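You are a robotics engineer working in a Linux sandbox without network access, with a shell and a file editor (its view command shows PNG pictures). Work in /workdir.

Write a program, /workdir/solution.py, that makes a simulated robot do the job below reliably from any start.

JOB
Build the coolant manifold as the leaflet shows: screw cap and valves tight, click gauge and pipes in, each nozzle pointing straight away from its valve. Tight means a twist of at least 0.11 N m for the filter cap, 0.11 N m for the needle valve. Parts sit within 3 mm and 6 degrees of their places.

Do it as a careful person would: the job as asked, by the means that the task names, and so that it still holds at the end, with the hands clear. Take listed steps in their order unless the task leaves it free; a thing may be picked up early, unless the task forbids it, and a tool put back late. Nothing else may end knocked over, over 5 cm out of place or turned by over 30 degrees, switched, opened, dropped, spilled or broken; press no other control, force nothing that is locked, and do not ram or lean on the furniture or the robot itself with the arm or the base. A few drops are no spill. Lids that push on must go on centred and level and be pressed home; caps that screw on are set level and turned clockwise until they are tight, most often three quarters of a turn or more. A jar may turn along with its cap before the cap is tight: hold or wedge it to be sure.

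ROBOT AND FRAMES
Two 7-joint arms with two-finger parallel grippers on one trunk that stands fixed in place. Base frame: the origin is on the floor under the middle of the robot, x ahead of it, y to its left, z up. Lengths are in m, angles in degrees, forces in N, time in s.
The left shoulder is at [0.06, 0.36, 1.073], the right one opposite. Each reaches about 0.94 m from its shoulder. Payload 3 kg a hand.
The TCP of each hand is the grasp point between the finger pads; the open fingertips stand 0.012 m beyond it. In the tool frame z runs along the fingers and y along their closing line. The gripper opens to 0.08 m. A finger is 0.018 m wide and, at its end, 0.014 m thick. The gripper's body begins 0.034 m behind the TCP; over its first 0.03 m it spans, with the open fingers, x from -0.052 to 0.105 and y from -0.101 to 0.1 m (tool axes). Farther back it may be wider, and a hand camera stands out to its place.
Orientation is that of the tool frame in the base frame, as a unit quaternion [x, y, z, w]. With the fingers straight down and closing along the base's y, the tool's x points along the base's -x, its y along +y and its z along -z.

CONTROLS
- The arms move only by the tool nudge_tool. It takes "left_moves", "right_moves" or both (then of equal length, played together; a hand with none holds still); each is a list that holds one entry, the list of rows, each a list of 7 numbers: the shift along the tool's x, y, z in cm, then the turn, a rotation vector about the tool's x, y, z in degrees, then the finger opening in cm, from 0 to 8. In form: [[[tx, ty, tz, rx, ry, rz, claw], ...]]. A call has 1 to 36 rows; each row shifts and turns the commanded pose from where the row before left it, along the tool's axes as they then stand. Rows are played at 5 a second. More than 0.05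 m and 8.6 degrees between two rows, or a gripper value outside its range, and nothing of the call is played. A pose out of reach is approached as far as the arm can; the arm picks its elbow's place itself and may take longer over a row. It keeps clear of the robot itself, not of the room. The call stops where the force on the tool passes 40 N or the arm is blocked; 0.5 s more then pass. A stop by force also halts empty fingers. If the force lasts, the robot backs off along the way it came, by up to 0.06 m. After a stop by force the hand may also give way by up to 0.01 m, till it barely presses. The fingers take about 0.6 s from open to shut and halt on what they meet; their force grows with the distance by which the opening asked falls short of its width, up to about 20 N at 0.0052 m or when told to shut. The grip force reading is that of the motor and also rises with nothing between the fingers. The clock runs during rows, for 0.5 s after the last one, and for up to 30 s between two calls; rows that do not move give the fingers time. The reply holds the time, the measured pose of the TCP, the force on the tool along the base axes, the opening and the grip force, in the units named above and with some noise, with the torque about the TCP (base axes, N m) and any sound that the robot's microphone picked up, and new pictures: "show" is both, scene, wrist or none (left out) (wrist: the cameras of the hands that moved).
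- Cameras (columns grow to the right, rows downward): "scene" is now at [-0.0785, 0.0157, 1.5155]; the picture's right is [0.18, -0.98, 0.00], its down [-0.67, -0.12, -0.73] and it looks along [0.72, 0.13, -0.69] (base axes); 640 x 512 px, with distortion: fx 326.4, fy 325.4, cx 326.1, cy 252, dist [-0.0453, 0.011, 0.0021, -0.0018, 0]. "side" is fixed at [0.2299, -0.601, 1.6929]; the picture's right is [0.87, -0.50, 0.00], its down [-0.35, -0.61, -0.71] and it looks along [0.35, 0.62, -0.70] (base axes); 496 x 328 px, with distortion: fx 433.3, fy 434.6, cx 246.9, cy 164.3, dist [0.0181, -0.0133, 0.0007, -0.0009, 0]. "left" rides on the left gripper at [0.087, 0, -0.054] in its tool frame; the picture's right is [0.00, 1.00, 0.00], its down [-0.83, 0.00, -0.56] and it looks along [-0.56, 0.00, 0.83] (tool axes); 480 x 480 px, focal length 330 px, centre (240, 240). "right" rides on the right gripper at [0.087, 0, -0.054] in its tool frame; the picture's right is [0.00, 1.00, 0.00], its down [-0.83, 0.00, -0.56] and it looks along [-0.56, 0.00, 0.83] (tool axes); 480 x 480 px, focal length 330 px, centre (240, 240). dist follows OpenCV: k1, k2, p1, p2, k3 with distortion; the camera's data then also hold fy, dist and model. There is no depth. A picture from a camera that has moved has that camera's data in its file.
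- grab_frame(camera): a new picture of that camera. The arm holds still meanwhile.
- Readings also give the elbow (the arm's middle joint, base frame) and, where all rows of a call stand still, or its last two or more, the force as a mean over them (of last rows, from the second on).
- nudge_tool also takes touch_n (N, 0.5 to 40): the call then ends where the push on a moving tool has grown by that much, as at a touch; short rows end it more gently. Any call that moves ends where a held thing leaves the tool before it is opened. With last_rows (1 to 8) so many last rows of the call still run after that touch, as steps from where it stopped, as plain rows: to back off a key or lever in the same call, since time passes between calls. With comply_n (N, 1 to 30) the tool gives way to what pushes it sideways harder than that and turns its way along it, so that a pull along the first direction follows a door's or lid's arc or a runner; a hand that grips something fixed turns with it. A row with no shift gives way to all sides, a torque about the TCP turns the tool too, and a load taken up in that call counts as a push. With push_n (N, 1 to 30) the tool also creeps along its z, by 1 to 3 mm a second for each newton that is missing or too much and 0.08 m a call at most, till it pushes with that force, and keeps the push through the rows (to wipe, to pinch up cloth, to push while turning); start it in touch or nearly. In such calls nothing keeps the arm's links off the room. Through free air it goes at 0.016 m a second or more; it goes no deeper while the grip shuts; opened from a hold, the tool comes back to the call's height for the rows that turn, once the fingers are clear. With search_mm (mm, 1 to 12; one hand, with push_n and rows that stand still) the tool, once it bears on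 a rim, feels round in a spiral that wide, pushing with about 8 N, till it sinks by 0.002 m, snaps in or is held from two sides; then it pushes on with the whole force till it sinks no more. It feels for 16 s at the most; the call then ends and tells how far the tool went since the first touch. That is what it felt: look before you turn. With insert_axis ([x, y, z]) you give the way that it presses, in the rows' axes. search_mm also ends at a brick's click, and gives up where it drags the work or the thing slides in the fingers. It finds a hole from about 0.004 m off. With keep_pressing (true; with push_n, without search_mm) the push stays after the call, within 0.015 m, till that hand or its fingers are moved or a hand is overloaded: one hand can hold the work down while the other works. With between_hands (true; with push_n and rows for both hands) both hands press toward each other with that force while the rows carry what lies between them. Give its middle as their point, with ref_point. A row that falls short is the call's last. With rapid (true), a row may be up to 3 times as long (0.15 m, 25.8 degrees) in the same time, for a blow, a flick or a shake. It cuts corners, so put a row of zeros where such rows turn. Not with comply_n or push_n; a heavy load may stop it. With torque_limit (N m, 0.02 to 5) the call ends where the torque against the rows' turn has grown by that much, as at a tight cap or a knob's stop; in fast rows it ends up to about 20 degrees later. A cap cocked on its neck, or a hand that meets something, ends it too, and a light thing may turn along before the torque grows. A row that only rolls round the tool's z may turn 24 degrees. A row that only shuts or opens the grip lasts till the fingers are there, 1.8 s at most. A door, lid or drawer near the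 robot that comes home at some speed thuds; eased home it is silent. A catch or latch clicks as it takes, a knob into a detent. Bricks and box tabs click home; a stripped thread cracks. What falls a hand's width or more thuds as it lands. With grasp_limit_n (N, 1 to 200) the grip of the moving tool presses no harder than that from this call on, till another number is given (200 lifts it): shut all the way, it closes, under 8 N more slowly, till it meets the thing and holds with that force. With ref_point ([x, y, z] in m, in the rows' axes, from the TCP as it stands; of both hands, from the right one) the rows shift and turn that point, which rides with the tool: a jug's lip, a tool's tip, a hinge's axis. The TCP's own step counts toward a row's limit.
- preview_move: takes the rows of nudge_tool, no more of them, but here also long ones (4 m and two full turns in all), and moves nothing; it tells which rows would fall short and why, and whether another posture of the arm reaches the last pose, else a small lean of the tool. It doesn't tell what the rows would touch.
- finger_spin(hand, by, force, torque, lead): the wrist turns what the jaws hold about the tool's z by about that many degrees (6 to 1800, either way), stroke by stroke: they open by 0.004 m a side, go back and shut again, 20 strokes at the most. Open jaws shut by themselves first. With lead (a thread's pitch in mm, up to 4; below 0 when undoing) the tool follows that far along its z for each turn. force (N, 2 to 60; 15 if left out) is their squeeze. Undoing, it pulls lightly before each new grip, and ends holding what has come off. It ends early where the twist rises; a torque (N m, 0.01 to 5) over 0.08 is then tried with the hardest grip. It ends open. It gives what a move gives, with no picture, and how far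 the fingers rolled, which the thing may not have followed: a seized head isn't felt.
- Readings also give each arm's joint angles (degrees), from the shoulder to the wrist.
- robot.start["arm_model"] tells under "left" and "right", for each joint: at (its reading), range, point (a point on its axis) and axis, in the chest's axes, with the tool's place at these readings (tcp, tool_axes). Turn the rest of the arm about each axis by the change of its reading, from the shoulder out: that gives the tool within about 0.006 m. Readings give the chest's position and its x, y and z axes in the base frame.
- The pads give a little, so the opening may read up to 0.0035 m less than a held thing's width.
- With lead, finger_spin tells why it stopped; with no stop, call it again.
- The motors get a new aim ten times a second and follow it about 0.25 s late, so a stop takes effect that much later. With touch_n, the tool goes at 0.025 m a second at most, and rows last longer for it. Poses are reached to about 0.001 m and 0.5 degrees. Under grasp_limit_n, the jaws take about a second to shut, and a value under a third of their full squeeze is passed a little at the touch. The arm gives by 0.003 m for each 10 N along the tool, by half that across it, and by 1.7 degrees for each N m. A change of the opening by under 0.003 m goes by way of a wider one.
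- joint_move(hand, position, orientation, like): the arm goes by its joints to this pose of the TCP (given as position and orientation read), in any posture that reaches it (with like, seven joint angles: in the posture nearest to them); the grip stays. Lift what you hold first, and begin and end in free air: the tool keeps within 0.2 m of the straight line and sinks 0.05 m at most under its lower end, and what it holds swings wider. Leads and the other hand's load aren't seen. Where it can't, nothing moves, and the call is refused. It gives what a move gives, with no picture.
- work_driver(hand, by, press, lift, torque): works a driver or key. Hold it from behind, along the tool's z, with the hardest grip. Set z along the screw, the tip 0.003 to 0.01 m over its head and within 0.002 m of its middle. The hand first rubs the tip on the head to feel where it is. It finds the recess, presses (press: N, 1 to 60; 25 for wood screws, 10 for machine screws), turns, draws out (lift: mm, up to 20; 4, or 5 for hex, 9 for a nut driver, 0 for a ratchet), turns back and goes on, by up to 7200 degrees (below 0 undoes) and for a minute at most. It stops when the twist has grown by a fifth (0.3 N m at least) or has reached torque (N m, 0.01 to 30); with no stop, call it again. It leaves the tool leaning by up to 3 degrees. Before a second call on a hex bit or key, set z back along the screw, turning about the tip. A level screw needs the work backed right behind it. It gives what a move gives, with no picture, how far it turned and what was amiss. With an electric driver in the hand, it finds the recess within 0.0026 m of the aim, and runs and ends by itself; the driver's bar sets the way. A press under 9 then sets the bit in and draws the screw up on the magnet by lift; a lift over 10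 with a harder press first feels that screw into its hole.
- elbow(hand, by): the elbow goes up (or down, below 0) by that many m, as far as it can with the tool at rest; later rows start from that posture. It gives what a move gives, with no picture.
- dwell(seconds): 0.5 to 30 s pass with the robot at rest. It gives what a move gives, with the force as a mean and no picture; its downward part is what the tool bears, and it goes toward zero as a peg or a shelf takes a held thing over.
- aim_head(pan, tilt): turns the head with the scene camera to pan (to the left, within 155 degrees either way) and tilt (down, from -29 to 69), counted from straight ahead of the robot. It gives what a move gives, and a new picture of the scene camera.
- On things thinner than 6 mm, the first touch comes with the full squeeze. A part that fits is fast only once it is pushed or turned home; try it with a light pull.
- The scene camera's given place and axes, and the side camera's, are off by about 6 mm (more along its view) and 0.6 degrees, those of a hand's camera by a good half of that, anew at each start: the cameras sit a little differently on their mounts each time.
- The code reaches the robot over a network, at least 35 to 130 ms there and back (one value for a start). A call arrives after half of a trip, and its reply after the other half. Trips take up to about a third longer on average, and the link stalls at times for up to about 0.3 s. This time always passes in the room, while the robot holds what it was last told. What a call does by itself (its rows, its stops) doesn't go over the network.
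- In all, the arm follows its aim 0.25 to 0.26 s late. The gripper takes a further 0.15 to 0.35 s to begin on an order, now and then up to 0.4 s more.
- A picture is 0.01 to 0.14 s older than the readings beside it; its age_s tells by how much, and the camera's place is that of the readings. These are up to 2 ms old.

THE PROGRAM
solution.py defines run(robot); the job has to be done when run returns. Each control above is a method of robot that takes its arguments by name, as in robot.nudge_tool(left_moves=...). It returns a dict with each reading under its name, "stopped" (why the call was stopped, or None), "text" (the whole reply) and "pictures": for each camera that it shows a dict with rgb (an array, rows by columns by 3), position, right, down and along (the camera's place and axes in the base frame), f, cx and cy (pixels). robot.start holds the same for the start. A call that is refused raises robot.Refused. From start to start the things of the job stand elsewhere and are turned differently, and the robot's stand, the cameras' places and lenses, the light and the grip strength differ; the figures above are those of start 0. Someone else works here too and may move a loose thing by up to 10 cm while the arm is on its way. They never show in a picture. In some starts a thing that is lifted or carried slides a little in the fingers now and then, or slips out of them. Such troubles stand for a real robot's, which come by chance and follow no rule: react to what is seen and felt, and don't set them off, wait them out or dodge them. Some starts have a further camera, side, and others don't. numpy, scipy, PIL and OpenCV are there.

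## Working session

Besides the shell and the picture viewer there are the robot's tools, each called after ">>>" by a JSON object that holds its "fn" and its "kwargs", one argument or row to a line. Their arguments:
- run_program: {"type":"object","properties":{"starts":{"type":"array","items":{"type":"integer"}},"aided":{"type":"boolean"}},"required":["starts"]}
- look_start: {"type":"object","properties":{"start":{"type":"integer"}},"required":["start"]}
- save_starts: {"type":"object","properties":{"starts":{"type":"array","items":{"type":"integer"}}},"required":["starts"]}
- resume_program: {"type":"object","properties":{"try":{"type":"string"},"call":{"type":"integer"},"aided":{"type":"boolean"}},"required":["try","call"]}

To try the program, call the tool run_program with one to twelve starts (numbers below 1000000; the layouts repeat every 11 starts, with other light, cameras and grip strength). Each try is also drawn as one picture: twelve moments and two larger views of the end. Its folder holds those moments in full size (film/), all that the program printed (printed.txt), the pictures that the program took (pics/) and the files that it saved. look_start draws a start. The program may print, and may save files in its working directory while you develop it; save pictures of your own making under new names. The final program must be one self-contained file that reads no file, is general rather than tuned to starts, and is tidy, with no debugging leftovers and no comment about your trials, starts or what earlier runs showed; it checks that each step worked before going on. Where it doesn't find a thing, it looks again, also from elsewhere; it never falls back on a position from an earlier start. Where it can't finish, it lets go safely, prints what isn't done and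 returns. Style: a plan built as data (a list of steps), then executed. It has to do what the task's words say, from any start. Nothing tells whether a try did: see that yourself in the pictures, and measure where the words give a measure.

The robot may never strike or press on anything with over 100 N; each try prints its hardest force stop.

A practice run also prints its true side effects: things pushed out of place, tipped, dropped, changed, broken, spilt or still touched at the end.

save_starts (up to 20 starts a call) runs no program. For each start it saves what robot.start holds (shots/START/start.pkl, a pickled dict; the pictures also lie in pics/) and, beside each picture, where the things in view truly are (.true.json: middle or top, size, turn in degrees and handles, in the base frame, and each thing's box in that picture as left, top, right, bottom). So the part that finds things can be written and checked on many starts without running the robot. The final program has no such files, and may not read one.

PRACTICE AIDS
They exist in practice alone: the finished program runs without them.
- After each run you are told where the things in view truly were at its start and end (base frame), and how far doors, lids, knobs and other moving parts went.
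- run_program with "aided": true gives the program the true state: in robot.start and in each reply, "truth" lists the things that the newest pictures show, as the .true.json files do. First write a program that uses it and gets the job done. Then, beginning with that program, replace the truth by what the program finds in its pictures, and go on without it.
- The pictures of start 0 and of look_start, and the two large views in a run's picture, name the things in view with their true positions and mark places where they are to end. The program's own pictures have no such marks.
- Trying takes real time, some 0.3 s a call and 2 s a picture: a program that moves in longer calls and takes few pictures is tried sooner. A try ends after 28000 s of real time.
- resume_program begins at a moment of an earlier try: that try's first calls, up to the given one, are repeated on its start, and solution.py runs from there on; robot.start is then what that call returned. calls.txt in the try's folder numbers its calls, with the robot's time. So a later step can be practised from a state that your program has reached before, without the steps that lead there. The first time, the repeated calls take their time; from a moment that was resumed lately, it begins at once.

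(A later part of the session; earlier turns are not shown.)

View /tmp/a.png

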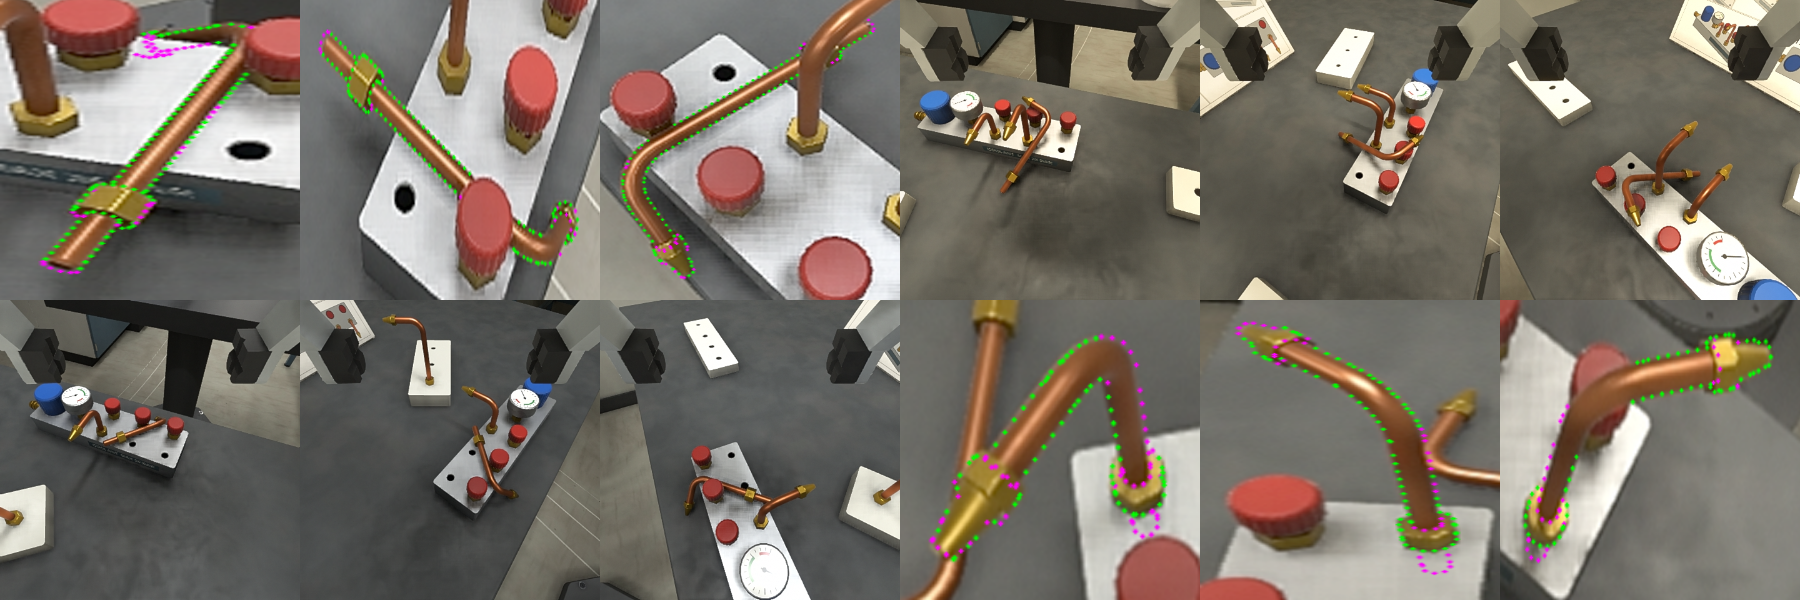

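```bash
cd /workdir; ls; wc -l src/*.py
```

```text
__pycache__
ba.py
build.sh
dev.py
ed.py
geo.py
hook.py
lg.sh
lg2.sh
lib.py
mont.py
near.py
pics
pp.sh
runs
shots
sol.py
solution.py
src
start0
stat.sh
t10.py
t11.py
t6.py
t7.py
t8.py
t9.py
   109 src/00_head.py
    24 src/05_debug.py
   195 src/10_arm.py
   185 src/15_shapes.py
   382 src/20_view.py
    33 src/25_plan.py
   561 src/30_bench.py
   272 src/40_scout.py
   465 src/50_build.py
  2226 total
```

```bash
cd /workdir; cat src/40_scout.py
```

```text
# ---------------------------------------------------------------- moving about and looking

GOOD_FIT = 0.42


class Scout:
    """Takes the hands about the table, and keeps the bench's picture of it true."""

    def __init__(self, robot):
        self.robot = robot
        self.arms = [Arm(robot, side) for side in ("left", "right")]
        self.pan = float(robot.start["head pan, tilt"][0])
        self.tilts = itertools.cycle((40, 44, 36))
        self.bench = None
        self.busy = None
        self.held = None
        self.sightings = {arm: [] for arm in self.arms}

    def park(self, arm):
        side = 1 if arm.side == "left" else -1
        bearing = self.pan + 55 * side
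        if arm is self.busy:
            self.travel(arm, arm.aloft(arm.tool, 0.62))
        arm.swing_to(pose((arm.model.shoulder + 0.60 * toward(bearing)) * [1, 1, 0] + 1.12 * UP, hand_axes(bearing - 45 * side)))
        self.busy = None

    def go(self, arm, goal):
        """Takes a hand, and what it holds, to a pose, with the elbow up. The other hand makes room."""
        if self.busy is not arm:
            if self.busy:
                self.park(self.busy)
            self.busy = arm
            arm.swing_to(arm.aloft(goal, 0.62))
        for last in (False, True):
            if arm.twist(goal) > 90:
                log("twisted", arm.joints.round())
                self.travel(arm, arm.aloft(goal, 0.52))
                arm.swing_to(arm.aloft(goal, 0.62))
            try:
                self.travel(arm, goal)
                if arm.twist(goal) <= 90:
                    break
            except Setback as trouble:
                if last or "out of reach" not in str(trouble):
                    raise
                arm.raise_elbow()
        if arm.twist(goal) > 20:
            log("elbow", arm.joints.round(), arm.reply["t"])
            arm.raise_elbow()

    def travel(self, arm, goal, without=()):
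        """Goes by a clear way; where none shows, by one high above everything."""
        points = self.bench.obstacles(*without, self.held and self.held.thing)
        with_part = self.held and self.held.thing is not self.bench.block
        way = (with_part and self.bench.low_route(arm, arm.tool, goal, points, self.held)
               or self.bench.route(arm, arm.tool, goal, max(arm.width, arm.opening), points, self.held))
        log("go", arm.side, goal, way and [int(w[2, 3] * 1000) for w in way[::1 + len(way) // 8]], way and len(way))
        arm.move(*(way or [raised(arm.tool, 0.96), arm.aloft(goal, 0.55), raised(goal, 0.96), goal]), step=0.02 if self.held else 0.035)
        log("   go joints", *arm.joints.round().astype(int), "|", *arm.model.solve(arm.tool[None])[0][0].round().astype(int))

    def look_at(self, target, distance, count=1, arm=None, **wishes):
        """Pictures of a place from different sides, by the given hand or the one that has it easiest."""
        arms = [self.held.arm] if self.held else [arm] if arm else [a for a in self.arms if self.sightings[a]] or self.arms
        options = [(self.bench.viewpoints(arm, target, distance, count, self.held, **wishes), arm) for arm in arms]
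        poses, arm = min(options, key=lambda o: sum(cost - 50 for cost, _ in o[0]) + 0.7 * (o[1] is not self.busy))
        views = []
        for _, tool in sorted(poses, key=lambda p: arm.model.roll(split_axes(p[1])[1], target)):
            if not self.held:
                arm.opening = OPEN
            try:
                self.go(arm, tool)
            except Setback as trouble:
                if "out of reach" not in str(trouble):
                    raise
            views.append(arm.look())
            if self.held:
                self.see_held(views[-1])
        return views

    def see_held(self, view):
        """Measures whether the held part has slid between the pads, and notes what it hides."""
        held, start = self.held, view.tool @ self.held.frame
        loosely = held.thing.kind.bent and not held.sure
        frame, quality = fit_hold(held.shape, start, view) if loosely else fit_slide(held.shape, start, view, 0.7 * held.quality)
        log("held", quality, held.quality, ((frame - start)[:3, 3] @ pad_axes(view.tool) / MM).round(1), angle_between(frame[:3, 2], start[:3, 2]))
        dump("held", held.arm, held.thing, held.frame, view)
        if quality < GOOD_FIT or (not loosely and np.linalg.norm((frame - start)[:3, 3]) < 1.2 * MM):
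            frame = start
        if held.thing.kind is GAUGE and held.sure:
            frame = read_dial(frame, [view])
        self.held = held._replace(frame=inverse(view.tool) @ frame)
        view.hide(held.thing.kind.shape.placed(frame))

    def see_foot(self, view):
        """How far the hand has to shift because the held pipe's foot hangs off its place."""
        start, axes = view.tool @ self.held.frame, pad_axes(view.tool)
        view.hidden = None
        fits = [fit_shape(PIPE_FOOT, shifted(start, along * MM * axes[:, 0]), [view], [2, 2, 0, 0, 0, 0], (2, 1, 0.7), axes)
                for along in range(-6, 7, 2)]
        frame, quality = max(fits, key=lambda fit: fit[1] - 15 * np.linalg.norm((fit[0] - start)[:3, 3]))
        log("foot", quality, ((frame - start)[:3, 3] @ axes / MM).round(1))
        return (start - frame)[:3, 3] * [1, 1, 0] * (quality > 0.3)

    def sweep(self, aside=0.0, distance=0.40):
        """Pictures of all the front of the table."""
        facing = heading(self.bench.table[:3, 0]) + aside
        return [view for y in np.linspace(0.48, -0.48, 6) for view in self.look_at(
            carry(self.bench.table, [-0.13, y, 0.03]), distance, off_plumb=22.0, facing=facing)]

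    @property
    def front(self):
        return Patch(self.bench.table @ pose(-0.11 * AHEAD), (0.24, 0.6))

    def calibrate(self, arm, distance):
        """Works out from the block's holes how the hand's camera really sits."""
        bench = self.bench
        views = self.look_at(bench.block.middle, distance, 3, arm)
        seen = [sighting for sighting in (sight_block(bench.block_shape(), bench.block.frame, view) for view in views) if sighting]
        log("calibrate", arm.side, len(views), len(seen))
        if len(seen) > 1:
            mount, miss = fit_mount(self.sightings[arm] + [(bench.block.frame, seen)])
            if miss > 0.8:
                raise Setback("the pictures of the block don't agree")
            arm.mount = mount
            self.sightings[arm].append((bench.block.frame, seen))
        if len(views) > 1 and not (self.sightings[arm] and self.see_block(views)):
            raise Setback("the block is not where it was")

    def survey(self):
        """Finds the table and everything on it."""
        for arm in sorted(self.arms, key=lambda arm: arm is not self.busy):
            self.park(arm)
        scene = View(self.robot.aim_head(pan=self.pan, tilt=next(self.tilts))["pictures"]["scene"])
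        scene.hide(self.arms[0].shape() + self.arms[1].shape())
        bench = self.bench = Bench(self.arms, *find_table(scene))
        views = self.sweep()
        if not self.spot_block(views, self.front):
            self.find_block()
        for arm in self.arms[::-1]:
            for _ in range(3):
                try:
                    self.calibrate(arm, 0.25)
                    break
                except Setback:
                    self.find_block()
        bench.arms = [arm for arm in self.arms if self.sightings[arm]]
        for aside in (50, -50, None):
            self.spot_holders(views, self.front)
            self.spot_parts([part for part in bench.parts if part.frame is None], views, self.front)
            if aside is None or (len(bench.holders) == 2 and all(part.frame is not None for part in bench.parts)):
                break
            views = self.sweep(aside, 0.34)
        bench.unknown = 0.045
        return True

    def see_block(self, views, least=GOOD_FIT, without=None):
        """Measures the block near where it was; tells whether it is there."""
        bench = self.bench
        shape = bench.block_shape(without)
        frame, quality = fit_shape(shape, bench.block.frame, views, [2, 2, 0, 0, 0, 0.7], (2, 1, 1))
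        if quality < 0.8:
            wide = fit_shape(shape, bench.block.frame, views, [10, 10, 0, 0, 0, 3], (8, 5, 3, 2, 1, 1))
            frame, quality = wide if wide[1] > quality + 0.03 else (frame, quality)
        if quality > least:
            frame = fit_shape(shape, frame, views, [1, 1, 0, 0, 0, 0.4], (1.5, 1, 0.7), flat=True)[0]
            log("block", quality, frame, bench.block.frame)
            bench.set_block(frame)
        else: log("noblock", quality)
        return quality > least

    def spot_block(self, views, patch):
        bench = self.bench
        known = bench.block.frame is not None
        found = find_plates(BLOCK, bench.block_shape() if known else sum(HOLES.values(), BLOCK.shape), views, patch)
        if found and found[0][1] > 0.5:
            bench.set_block(found[0][0])
            return True
        return False

    def find_block(self):
        """Looks for the block round where it was, then all over the table."""
        block = self.bench.block
        if block.frame is not None:
            views = self.look_at(block.middle, 0.32, 1, off_plumb=20.0)
            if self.see_block(views, 0.6) or self.spot_block(views, Patch(block.frame, (0.3, 0.3))):
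                return
        for aside in (40, -40):
            if self.spot_block(self.sweep(aside), self.front):
                return
        raise Setback("the block is not to be found")

    def spot_holders(self, views, patch, with_pipes=True):
        """Finds the two holders, and the pipes that stand in theirs."""
        bench = self.bench
        hits = [(quality, Thing(plate, frame)) for plate in (VALVE_HOLDER, PIPE_HOLDER)
                for frame, quality in find_plates(plate, plate.shape, views, patch) if quality > 0.62]
        found = []
        for _, new in sorted(hits, key=lambda hit: -hit[0]):
            old = [holder for holder in bench.holders if holder.kind is new.kind]
            others = [plate for plate in [bench.block] + bench.holders if plate not in old]
            apart = box_gap(new.frame[None], new.kind.box * [0.8, 0.7, 2], bench.points(others))[0] > 0
            if new.kind not in found and apart and all(np.linalg.norm(holder.middle - new.middle) < 0.15 for holder in old):
                found.append(new.kind)
                bench.holders = others[1:] + [new]
        pipes = [part for part in bench.parts if part.kind.bent and not part.step and (part.frame is None or part.sunk)]
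        for holder in bench.holders:
            if holder.kind is PIPE_HOLDER and pipes and with_pipes:
                close = self.look_at(holder.middle + 0.05 * UP, 0.30, 2, off_plumb=45.0)
                for pipe, (frame, quality) in zip(pipes, find_pipes([pipe.kind for pipe in pipes], holder.frame, close)):
                    log(pipe.kind.name, quality, frame, pipe.frame)
                    pipe.frame, pipe.sunk = (frame, 20 * MM) if quality > GOOD_FIT else (None, 0.0)

    def spot_parts(self, wanted, views, patch, propped=False):
        """Looks for parts in pictures, and gives those that are found their frames."""
        bench, wanted, hits = self.bench, list(wanted), []
        is_free = bench.vacancy(wanted)
        for view in views if propped else ():
            view.hide(bench.other_parts(*wanted))
        for kind in {part.kind: None for part in wanted}:
            hits += [(quality, frame, kind) for frame, quality in find_parts(kind, views, patch, is_free)]
            if propped:
                hits += [(quality - 0.12, frame, kind) for frame, quality in find_propped(kind, views, patch, is_free)]
        for quality, frame, kind in sorted(hits, key=lambda hit: -hit[0]):
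            part = next((part for part in wanted if part.kind is kind), None)
            middle = carry(frame, kind.points.mean(0))
            if part and quality > GOOD_FIT and bench.vacancy(wanted)(middle) and not bench.buried(kind, frame):
                log(kind.name, quality, frame, part.frame)
                part.frame = frame = right_way_round(kind, frame, near_views(views, middle))
                part.sunk = max(0.0, bench.floor(frame[:3, 3], 0.0) + TABLE_Z - frame[2, 3] - 1 * MM) * part.upright
                wanted.remove(part)
        return not wanted

    def see_part(self, part, views):
        """Measures a part near where it was; tells whether it is there."""
        kind, starts = part.kind, [part.frame]
        for view in () if part.upright else views:
            view.hide(self.bench.other_parts(part))
        if len(views) < 2:
            freedom = [5, 5, 0, 0, 0, 0 if part.upright and not kind.bent else 8]
        elif part.upright and not part.sunk:
            freedom = [5, 5, 0, 0, 0, 0]
        elif part.upright:
            freedom = [5, 5, 0.5, 0.5, 0.5, 8]
        else:
            freedom = [5, 5, 1.5, 3, 3, 8]
            starts += [part.frame @ pose(axes=turn(UP, roll)) for roll in (-15, 15, -30, 30, -45, 45) if kind.bent]
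        frame, quality = max((fit_shape(kind.shape.above(part.sunk), start, views, freedom, reaches, pivot=kind.grip)
                              for start in starts for reaches in ((6, 4, 2, 1, 1), (2, 1, 1))), key=lambda fit: fit[1])
        log(kind.name, quality, frame, part.frame)
        if quality > GOOD_FIT:
            part.frame = read_dial(frame, views) if kind is GAUGE and part.upright else right_way_round(kind, frame, views)
        return quality > GOOD_FIT

    def find_part(self, part):
        """Looks for a part round where it was, then all over the table."""
        searches = [lambda aside=aside: (self.sweep(aside, 0.36), self.front) for aside in (0, 50, -50)]
        if part.frame is not None:
            place = part.middle * [1, 1, 0] + (TABLE_Z + 0.02) * UP
            searches.insert(0, lambda: (self.look_at(place, 0.28, 3, off_plumb=30.0), Patch(pose(place), (0.22, 0.22))))
        part.step, part.fast = None, False
        for search in searches:
            views, patch = search()
            snap("find", self, part, views, patch)
            part.frame = None
            if not self.see_block(views) and any(view.sees(self.bench.block.middle) for view in views):
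                self.spot_block(views, patch)
            self.spot_holders(views, patch, part.kind.bent)
            if part.frame is not None or self.spot_parts([part], views, patch, True):
                return
        raise Setback("the %s is not to be found" % part.kind.name)
```

```bash
cd /workdir; cat src/50_build.py
```

```text
# ---------------------------------------------------------------- building

HOVER = 45 * MM
HOPS = [(0, 0), (1.6, 0), (-1.6, 0), (0.8, 1.4), (-0.8, -1.4), (-0.8, 1.4), (0.8, -1.4), (3.2, 0), (-3.2, 0),
        (2.4, 1.4), (-2.4, -1.4), (-2.4, 1.4), (2.4, -1.4), (4.8, 0), (-4.8, 0)]


class Builder(Scout):
    """Does the steps of the plan."""

    def __init__(self, robot):
        super().__init__(robot)
        self.served = []
        self.tries = 0

    # ---- the hand's small moves

    def feel(self, arm, goal, force, step=2.5 * MM):
        """Goes straight to a pose unless it touches something; tells whether it did."""
        stopped = arm.play(arm.rows([goal], step) + arm.still(1), touch_n=force)
        log("feel", str(stopped)[:20], arm.force)
        if stopped and "as much as was asked" not in stopped:
            raise Setback("the %s arm stopped: %s" % (arm.side, stopped))
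        return bool(stopped)

    def press(self, arm, force, seconds, **options):
        arm.play(arm.still(round(5 * seconds)), push_n=force, insert_axis=(-UP @ arm.tool[:3, :3]).tolist(), **options)
        log("press", arm.reply["stopped"], arm.force, arm.heard)

    def close_on(self, arm, tool, width, slack=2.5 * MM):
        """Comes down to a pose with the fingers open and shuts them on something of a known width."""
        arm.settle(raised(tool, arm.tool[2, 3]), 1.2 * MM)
        arm.missed.append(tool)
        if not self.feel(arm, shifted(tool, 1.5 * MM * UP), 5, 4 * MM):
            arm.settle(tool)
        elif arm.tool[2, 3] > tool[2, 3] + 2.5 * MM:
            raise Setback("the fingers met something on their way down")
        if abs(arm.grip(0) - width) > slack:
            raise Setback("the fingers closed to %.1f mm instead of %.1f" % (arm.width / MM, width / MM))
        arm.missed.pop()

    def square_up(self, arm, tool):
        """Shuts the pads a second time, as a pipe that was taken askew is still a little askew after the first."""
        arm.grip(arm.width + 4 * MM)
        arm.settle(tool)
        arm.grip(0)

    def let_go(self, arm, play=3.5 * MM, rise=HOVER):
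        self.held = None
        arm.grip(arm.width + 2 * play)
        arm.move(*self.bench.way_out(arm, rise), step=0.012)

    # ---- the block

    def grip_block(self, grasp):
        arm, block = grasp.arm, self.bench.block
        on_block = inverse(block.frame) @ grasp.tool
        arm.opening = OPEN
        self.go(arm, shifted(grasp.tool, 0.06 * UP))
        if not self.see_block([arm.look()]):
            raise Setback("the block is not where it was")
        self.close_on(arm, block.frame @ on_block, grasp.width, 3 * MM if grasp.sure else 9 * MM)
        self.held = Held(arm, block, inverse(arm.tool) @ block.frame, grasp.width)

    def release_block(self):
        arm = self.held.arm
        if lowest((arm.tool @ self.held.frame)[None], BLOCK.box)[0] > 1 * MM:
            self.feel(arm, shifted(arm.tool, (TABLE_Z - 4 * MM - (arm.tool @ self.held.frame)[2, 3]) * UP), 7, 1.5 * MM)
        frame = arm.tool @ self.held.frame
        self.bench.set_block(pose(frame[:3, 3] * [1, 1, 0] + TABLE_Z * UP, turn(UP, heading(frame[:3, 0]))))
        self.let_go(arm, 0.01, 0.06)

    def place_block(self, steps, clear_of=None):
        """Sees to it that the block lies where the hands can work on it, and if need be well clear of a part."""
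        bench = self.bench
        goals = bench.block_goals(steps, clear_of)
        carry_plan = None if goals and goals[0][0] is bench.block.frame else bench.plan_carry(goals, clear_of)
        staying = [served for frame, served, _ in goals if frame is bench.block.frame]
        if carry_plan:
            grasp, goal, served = carry_plan
            arm = grasp.arm
            log("carry", grasp.cost, goal, grasp.tool, served)
            self.grip_block(grasp)
            arm.move(shifted(arm.tool, BLOCK_LIFT * UP), step=3 * MM)
            log("lifted", arm.force, arm.reply[arm.side + "_ft_torque"])
            self.travel(arm, shifted(goal, BLOCK_LIFT * UP), [*bench.mounted(), clear_of])
            self.release_block()
            self.served = steps[:served]
            self.find_block()
        elif staying:
            self.served = steps[:staying[0]]
        else:
            pull = bench.plan_pull()
            if not pull:
                raise Setback("there is no way to bring the block within reach")
            grasp, goal = pull
            log("pull", grasp.cost, goal, grasp.tool)
            self.grip_block(grasp)
            grasp.arm.move(shifted(grasp.arm.tool, goal[:3, 3] - grasp.tool[:3, 3]), step=6 * MM)
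            self.release_block()
            self.find_block()

    # ---- the parts

    def choose_grasp(self, part, step):
        """A grasp that goes straight to the seat if there is one, else one that gets the part nearer to it."""
        bench = self.bench
        direct = [grasp for grasp in bench.grasps(part) if grasp.sure or step.facing is None]
        plan = bench.transfer(part, direct, bench.seat_frames(step))
        if not part.step and (not plan or plan[0] > 9):
            grasps = bench.grasps(part, spare=True)
            other = bench.transfer(part, grasps, bench.seat_frames(step, True))
            plan = other if other and (not plan or other[0] + 4 < plan[0]) else plan
            for frames in () if plan else bench.standing_frames(part, step):
                plan = plan or bench.transfer(part, grasps, frames)
            if not plan and grasps and bench.raising_arms(part, step):
                return min(grasps, key=lambda grasp: grasp.cost + 4 * abs(grasp.frame[2, 2]) * (not part.kind.bent))
        return plan and plan[1]

    def take(self, part, step):
        """Measures a part from two sides and picks it up."""
        snap("take", self, part)
        grasp = self.choose_grasp(part, step)
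        if not grasp:
            return self.make_room(part, step)
        arm, kind, planned, tool = grasp.arm, part.kind, part.frame, grasp.tool
        grip = carry(inverse(planned), carry(tool, 4 * MM * UP))
        if len(self.sightings[arm]) < 2:
            self.calibrate(arm, 0.17)
        views = self.look_at(part.middle, 0.24 if kind.bent else 0.19, 1 if part.upright else 2, arm,
                             unlike=(tool @ CAMERA_MOUNT)[:3, 2])
        for hovering in (False, True):
            if hovering:
                arm.opening = grasp.opening
                self.go(arm, shifted(tool, HOVER * UP))
                views.append(arm.look())
            if views and not self.see_part(part, views):
                return self.find_part(part)
            spin = part.frame[:3, :3] @ planned[:3, :3].T if kind.bent or not grasp.sure else swing(planned[:3, 2], part.frame[:3, 2])
            tool = pose(carry(part.frame, grip) - 4 * MM * spin @ grasp.tool[:3, 2], spin @ grasp.tool[:3, :3])
            tool = self.bench.above_floor(tool[None], grasp.opening, carry(part.frame, grip))[0]
            if np.linalg.norm(tool[:3, 3] - grasp.tool[:3, 3]) > 8 * MM or np.abs(spin - np.eye(3)).max() > 0.26:
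                return None
        log("grasp", grasp.cost, arm.side, lean_of(tool), grasp.sure, grasp.width)
        self.close_on(arm, tool, grasp.width, 2.5 * MM if abs(grasp.frame[1, 2]) < 0.5 or kind.bent else 8 * MM)
        if kind.bent and grasp.sure:
            self.square_up(arm, tool)
        view, shape = arm.look(), kind.shape.above(part.sunk)
        in_hand = inverse(view.tool) @ part.frame
        in_hand = between_pads(in_hand, kind) if grasp.sure else shifted(in_hand, -LEFT * carry(in_hand, grip))
        axes = pad_axes(view.tool)
        nozzle_shows = kind.bent and in_hand[0, 0] > 0.3
        frame, quality = fit_shape(shape, view.tool @ in_hand, [view], [0.6, 0.2, 0.1, 0, 0.2, 2 * nozzle_shows],
                                   (2, 1, 0.7), axes, grip)
        if kind.bent and not grasp.sure:
            frame, quality = fit_hold(shape, frame, view)
        log("closed", quality, arm.width, arm.reply[arm.side + "_grip_force"], ((frame - view.tool @ in_hand)[:3, 3] @ axes / MM).round(1), angle_between(frame[:3, 0], (view.tool @ in_hand)[:3, 0]))
        dump("closed", arm, part, in_hand, view)
        if part.step and self.feel(arm, shifted(arm.tool, 5 * MM * UP), 3, 1 * MM):
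            part.fast = True
            return self.let_go(arm)
        self.held, self.tries = Held(arm, part, inverse(view.tool) @ frame, arm.width, grasp.sure, shape, quality), 0
        rise = part.sunk + 15 * MM
        part.step, part.sunk = None, 0.0
        return arm.move(shifted(arm.tool, rise * UP), step=6 * MM)

    def make_room(self, part, step):
        """For a part that can't be taken: moves the block, which may be in the way or badly placed, and looks again."""
        self.place_block(PLAN[PLAN.index(step):], None if part.step else part)
        if not part.step:
            self.find_part(part)
        raise Setback("there was no way to take the %s" % part.kind.name)

    def tool_for(self, frame):
        return frame @ inverse(self.held.frame)

    def put(self, step):
        """Brings the held part to its seat, or, where that can't be done, to a better place on the table."""
        bench, held = self.bench, self.held
        snap("put", self, held.thing)
        ways = [False] * ((held.sure or step.facing is None) and self.tries < 3) + [True] * (self.tries < 4)
        for any_facing in ways:
            frames = bench.seat_frames(step, any_facing)
            cost = bench.put_costs(held.arm, held.thing, held.frame, held.width, frames)
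            cost += 0.3 * angle_between((frames @ inverse(held.frame))[:, :3, 0], held.arm.tool[:3, 0]) / 180
            if np.isfinite(cost.min()):
                facing = heading((inverse(bench.block.frame) @ frames[cost.argmin()])[:3, 0])
                return self.insert(stopover(step) if any_facing else step, facing, not any_facing)
        self.set_down(step)
        return self.find_part(held.thing)

    def set_down(self, step):
        """Stands the held part on a bare place, or lays it there."""
        arm, part, in_hand, width = self.held[:4]
        for frames in self.bench.standing_frames(part, step, arm):
            cost = self.bench.put_costs(arm, part, in_hand, width, frames)
            if np.isfinite(cost.min()):
                frame = frames[cost.argmin()]
                break
        else:
            frame = self.bench.lying_frame(self.held, step)
        if frame is None:
            raise Setback("there is no place to put the %s" % part.kind.name)
        log("set down", frame)
        self.go(arm, self.tool_for(shifted(frame, 20 * MM * UP)))
        self.see_held(arm.look())
        if not self.feel(arm, self.tool_for(shifted(frame, 6 * MM * UP)), 3):
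            self.feel(arm, self.tool_for(shifted(frame, -5 * MM * UP)), 1.5, 0.7 * MM)
        part.frame = shifted(frame, -2 * MM * UP)
        self.let_go(arm, 6 * MM)

    def foot(self):
        """The height of the held part's foot above the table, in mm."""
        return ((self.held.arm.tool @ self.held.frame)[2, 3] - TABLE_Z) / MM

    def lifted_to(self, height):
        return shifted(self.held.arm.tool, (height - self.foot()) * MM * UP)

    def insert(self, step, facing, for_good):
        """Lets the held part down into its hole and, if it is held right for that, makes it fast."""
        bench = self.bench
        arm, part = self.held[:2]
        clear = 20 + (54 if step.part is CAP else step.rim)

        def above(height):
            return self.tool_for(bench.block.frame @ seat(step, height, facing))

        self.go(arm, above(clear))
        view, planned = arm.look(), above(0)
        self.see_held(view)
        self.tries += 1
        if not self.see_block([view]) and self.tries == 1:
            return self.find_block()
        if np.linalg.norm((above(0) - planned)[:2, 3]) > 10 * MM:
            return None
        arm.heard = ""
        if step.fastening == "click":
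            shift = self.find_mouth(above, step, self.see_foot(view) if part.kind.bent and self.held.sure else np.zeros(3))
            if shift is not None and for_good:
                self.click(shifted(above(step.rest - 7), shift), step)
            elif shift is not None:
                self.feel(arm, shifted(above(step.home), shift), 3, 1.5 * MM)
        else:
            self.approach(above(clear - 14))
            self.let_down(above(step.rest - 7), step)
        log("in", self.foot(), arm.heard)
        if "snap" not in arm.heard and not -5 < self.foot() - (step.rest if for_good else step.home) < (4 if for_good else 6):
            arm.move(self.lifted_to(clear), step=5 * MM)
            raise Setback("the %s doesn't go into its hole" % part.kind.name)
        part.step, part.fast = step, step.fastening == "drop" or "snap" in arm.heard
        self.seat_part(part, step.home if part.fast and for_good else step.rest, facing)
        if step.fastening == "screw" and lean_of(arm.tool) < 3:
            self.held = None
            return self.spin(arm, part)
        return self.let_go(arm)

    def approach(self, goal):
        """Comes down to a pose just above a hole."""
        arm = self.held.arm
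        if self.feel(arm, goal, 6, 4 * MM):
            arm.move(shifted(arm.tool, 15 * MM * UP), step=5 * MM)
            arm.missed.append(goal)
            raise Setback("the hand met something on its way to the hole")
        arm.settle(goal, 0.4 * MM)

    def let_down(self, goal, step):
        """Lowers a round part until it bears, and feels for the hole if that is too early."""
        arm = self.held.arm
        if self.feel(arm, goal, 3, 1.5 * MM):
            log("down", self.foot())
            if step.rest + 1.5 < self.foot() < step.rim - 1.5:
                self.press(arm, 7, 3)
            if self.foot() > step.rest + 1.8:
                self.press(arm, 8, 2, search_mm=4)
                log("searched", self.foot(), arm.reply["text"].split("first touch")[-1][:30])

    def find_mouth(self, above, step, aim):
        """Dips the held part's foot at spots round its aim until it sinks in; returns the shift to go on with, or None.

        A pipe would swing between the pads if its foot were dragged over the block, so it is lifted for each new spot.
        """
        arm, height = self.held.arm, step.rim + 6
        axes = pad_axes(arm.tool)[:, :2]
        self.approach(shifted(above(height), aim))
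        for hop in HOPS:
            shift = aim + axes @ hop * MM
            arm.settle(shifted(above(height), shift), 0.4 * MM)
            touched = self.feel(arm, shifted(above(max(step.rim - 8, step.home + 3)), shift), 7 if self.held.sure else 4, 1 * MM)
            log("hop", hop, self.foot(), ((arm.tool - above(self.foot()))[:3, 3] @ axes / MM).round(1), (shift @ axes / MM).round(1))
            if not touched or self.foot() < step.rim - 4:
                return axes[:, 1] * (shift @ axes[:, 1]) if step.part.bent else shift
            height = self.foot() + 3
            arm.move(self.lifted_to(height))
            if not self.held.sure:
                self.see_held(arm.look())
        return None

    def click(self, goal, step):
        """Pushes the held part home. A pipe that jams half way may hang aslant, so it is tried at other slants."""
        arm, upright = self.held.arm, goal @ self.held.frame
        for slant in (0, 4, -4, 8, -8) if step.part.bent else (0,):
            spin = turn(goal[:3, 1], slant)
            slanted = pose(upright[:3, 3], spin @ upright[:3, :3]) @ inverse(self.held.frame)
            if slant:
                arm.move(self.lifted_to(step.rim - 5), step=2 * MM)
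                arm.move(shifted(slanted, (self.foot() - step.rest + 7) * MM * UP), twist=1.0)
            if self.feel(arm, slanted, 3, 1.5 * MM) and self.foot() > step.rest + 1.5:
                self.press(arm, 7, 3)
            log("down", self.foot(), slant)
            if "snap" in arm.heard or self.foot() < step.rest + 4:
                break
        for force in (10, 16):
            if "snap" not in arm.heard and -5 < self.foot() - step.rest < 4:
                self.press(arm, force, 2)

    def seat_part(self, part, height, facing=None):
        part.frame = self.bench.block.frame @ seat(part.step, height, facing)
        part.sunk = max(0.0, (38 if part.kind is STRAINER else 30) - height) * MM

    def screw(self, part):
        """Takes a part that sits on its thread with the hand upright, and screws it tight."""
        bench, kind = self.bench, part.kind
        tools = pose(carry(part.frame, kind.grip) + 4 * MM * UP, hand_axes(np.arange(0, 360, 15.0)))
        opening = kind.width + 12 * MM
        costs = np.array([bench.rate(arm, tools, opening, bench.obstacles(part), HOVER) + 0.5 * (arm is not self.busy) for arm in bench.arms])
        if not np.isfinite(costs.min()):
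            self.served = []
            raise Setback("the %s is out of reach for screwing" % kind.name)
        side, index = np.unravel_index(costs.argmin(), costs.shape)
        arm, on_block = bench.arms[side], inverse(bench.block.frame) @ tools[index]
        arm.opening = opening
        self.go(arm, shifted(tools[index], HOVER * UP))
        if not self.see_block([arm.look()]):
            return self.find_block()
        self.close_on(arm, bench.block.frame @ on_block, kind.width)
        return self.spin(arm, part)

    def spin(self, arm, part):
        step = part.step
        for _ in range(3):
            reply = arm.note(self.robot.finger_spin(hand=arm.side, by=1800, force=15, torque=TWIST, lead=step.lead))
            log("spin", reply["stopped"], reply.get("fingers rolled"), reply.get("strokes"), arm.tool[:3, 3], arm.width, arm.heard)
            if reply["stopped"]:
                break
        arm.opening = arm.width
        part.fast = "torque asked for" in str(reply["stopped"])
        self.seat_part(part, step.home if part.fast else step.rest)
        self.let_go(arm, 2 * MM)

    def check(self, part):
        """Looks whether a part sits at its place, and notes how it does sit."""
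        bench, step = self.bench, part.step
        views = self.look_at(part.middle, 0.21, 1, self.busy, off_plumb=40.0)
        if not self.see_block(views, without=part):
            self.find_block()
            views = self.look_at(part.middle, 0.21, 1, off_plumb=40.0)
            self.see_block(views, without=part)
        frame, quality = fit_shape(part.kind.shape.above(part.sunk), part.frame, views, [0.3, 0.3, 4, 0, 0, 10 * part.kind.bent], (5, 3, 2, 1, 1))
        log("check", quality, frame, part.frame)
        dump("check", self.busy, part, part.frame, views[0])
        if quality < GOOD_FIT:
            part.fast = False
            return self.find_part(part)
        part.frame = read_dial(frame, views) if part.kind is GAUGE else frame
        off = inverse(bench.block.frame @ seat(step, step.home)) @ part.frame
        log("off", off[2, 3], heading(off[:3, 0]))
        part.fast &= bool(off[2, 3] < 2.5 * MM)
        if part.fast and part.kind.bent and abs(heading(off[:3, 0])) > 6:
            print("Not right: the %s has clicked in %.0f degrees askew" % (part.kind.name, abs(heading(off[:3, 0]))))
        return None

    def part_for(self, step):
        bench = self.bench
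        if self.held:
            return self.held.thing
        own = [part for part in bench.mounted() if part.step.title == step.title]
        loose = [part for part in bench.parts if part.kind is step.part and not part.step]
        hole = carry(bench.block.frame, seat(step, 0)[:3, 3])
        return (own or sorted(loose, key=lambda part: 9 if part.frame is None else np.linalg.norm(part.middle - hole)))[0]

    def advance(self, step):
        """Does the next thing that a step needs; tells whether the step is done."""
        part = self.part_for(step)
        if self.held:
            self.put(step)
        elif part.frame is None:
            self.find_part(part)
        elif step not in self.served:
            self.place_block(PLAN[PLAN.index(step):])
        elif part.step and step.fastening == "screw":
            self.screw(part)
        elif not (part.step is step and part.fast):
            self.take(part, step)
        if part.step and not self.held:
            self.check(part)
        return part.step is step and part.fast

    def recover(self):
        """After a setback: notes what is still in the hand, frees the hand if it is empty, and finds the block."""
        arm = self.busy
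        if not arm:
            return
        held = self.held
        arm.grip(0 if held else arm.opening)
        if held and held.thing is self.bench.block:
            self.release_block()
        elif not held or arm.width < held.width - 4 * MM:
            self.let_go(arm, 5 * MM if not held else 0.0)
            if held:
                self.find_fallen(held.thing, arm.tool @ held.frame)
        self.find_block()

    def find_fallen(self, part, frame):
        """Looks for a part that has left the fingers. Over the neck, the strainer may have fallen into its place."""
        step, part.frame = PLAN[0], frame
        if part.kind is not step.part or np.linalg.norm((self.bench.block.frame @ seat(step, 0) - frame)[:2, 3]) > 0.03:
            return self.find_part(part)
        part.step, part.fast = step, True
        self.seat_part(part, step.home)
        return self.check(part)

    def persist(self, work):
        """Repeats a piece of work until it is done, recovering from a few setbacks; tells whether it got done."""
        setbacks, upset = 0, False
        for _ in range(40):
            try:
                if upset:
                    self.recover()
                upset = False
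                if work():
                    return True
            except (Setback, self.robot.Refused) as trouble:
                print("  setback: %s" % str(trouble).split(";")[0][:110])
                log("SETBACK", trouble)
                setbacks, upset = setbacks + 1, True
                if setbacks > 7:
                    break
        return False

    def withdraw(self):
        """Puts down whatever is still held, and takes the hand away."""
        arm = self.busy
        for action in (lambda: self.held.thing is self.bench.block and self.release_block(),
                       lambda: self.set_down(PLAN[0]),
                       lambda: self.feel(arm, shifted(arm.tool, (TABLE_Z - arm.tool[2, 3]) * UP), 3)):
            with contextlib.suppress(Setback, self.robot.Refused):
                if self.held:
                    action()
        with contextlib.suppress(Setback, self.robot.Refused):
            if self.held:
                self.let_go(arm)
            if arm:
                self.park(arm)


def run(robot):
    builder = Builder(robot)
    to_do = list(PLAN)
    if builder.persist(builder.survey):
        while to_do and builder.persist(lambda: builder.advance(to_do[0])):
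            log("Done: " + to_do[0].title)
            del to_do[0]
    builder.withdraw()
    if to_do:
        print("Not done: " + "; ".join(step.title for step in to_do))
```

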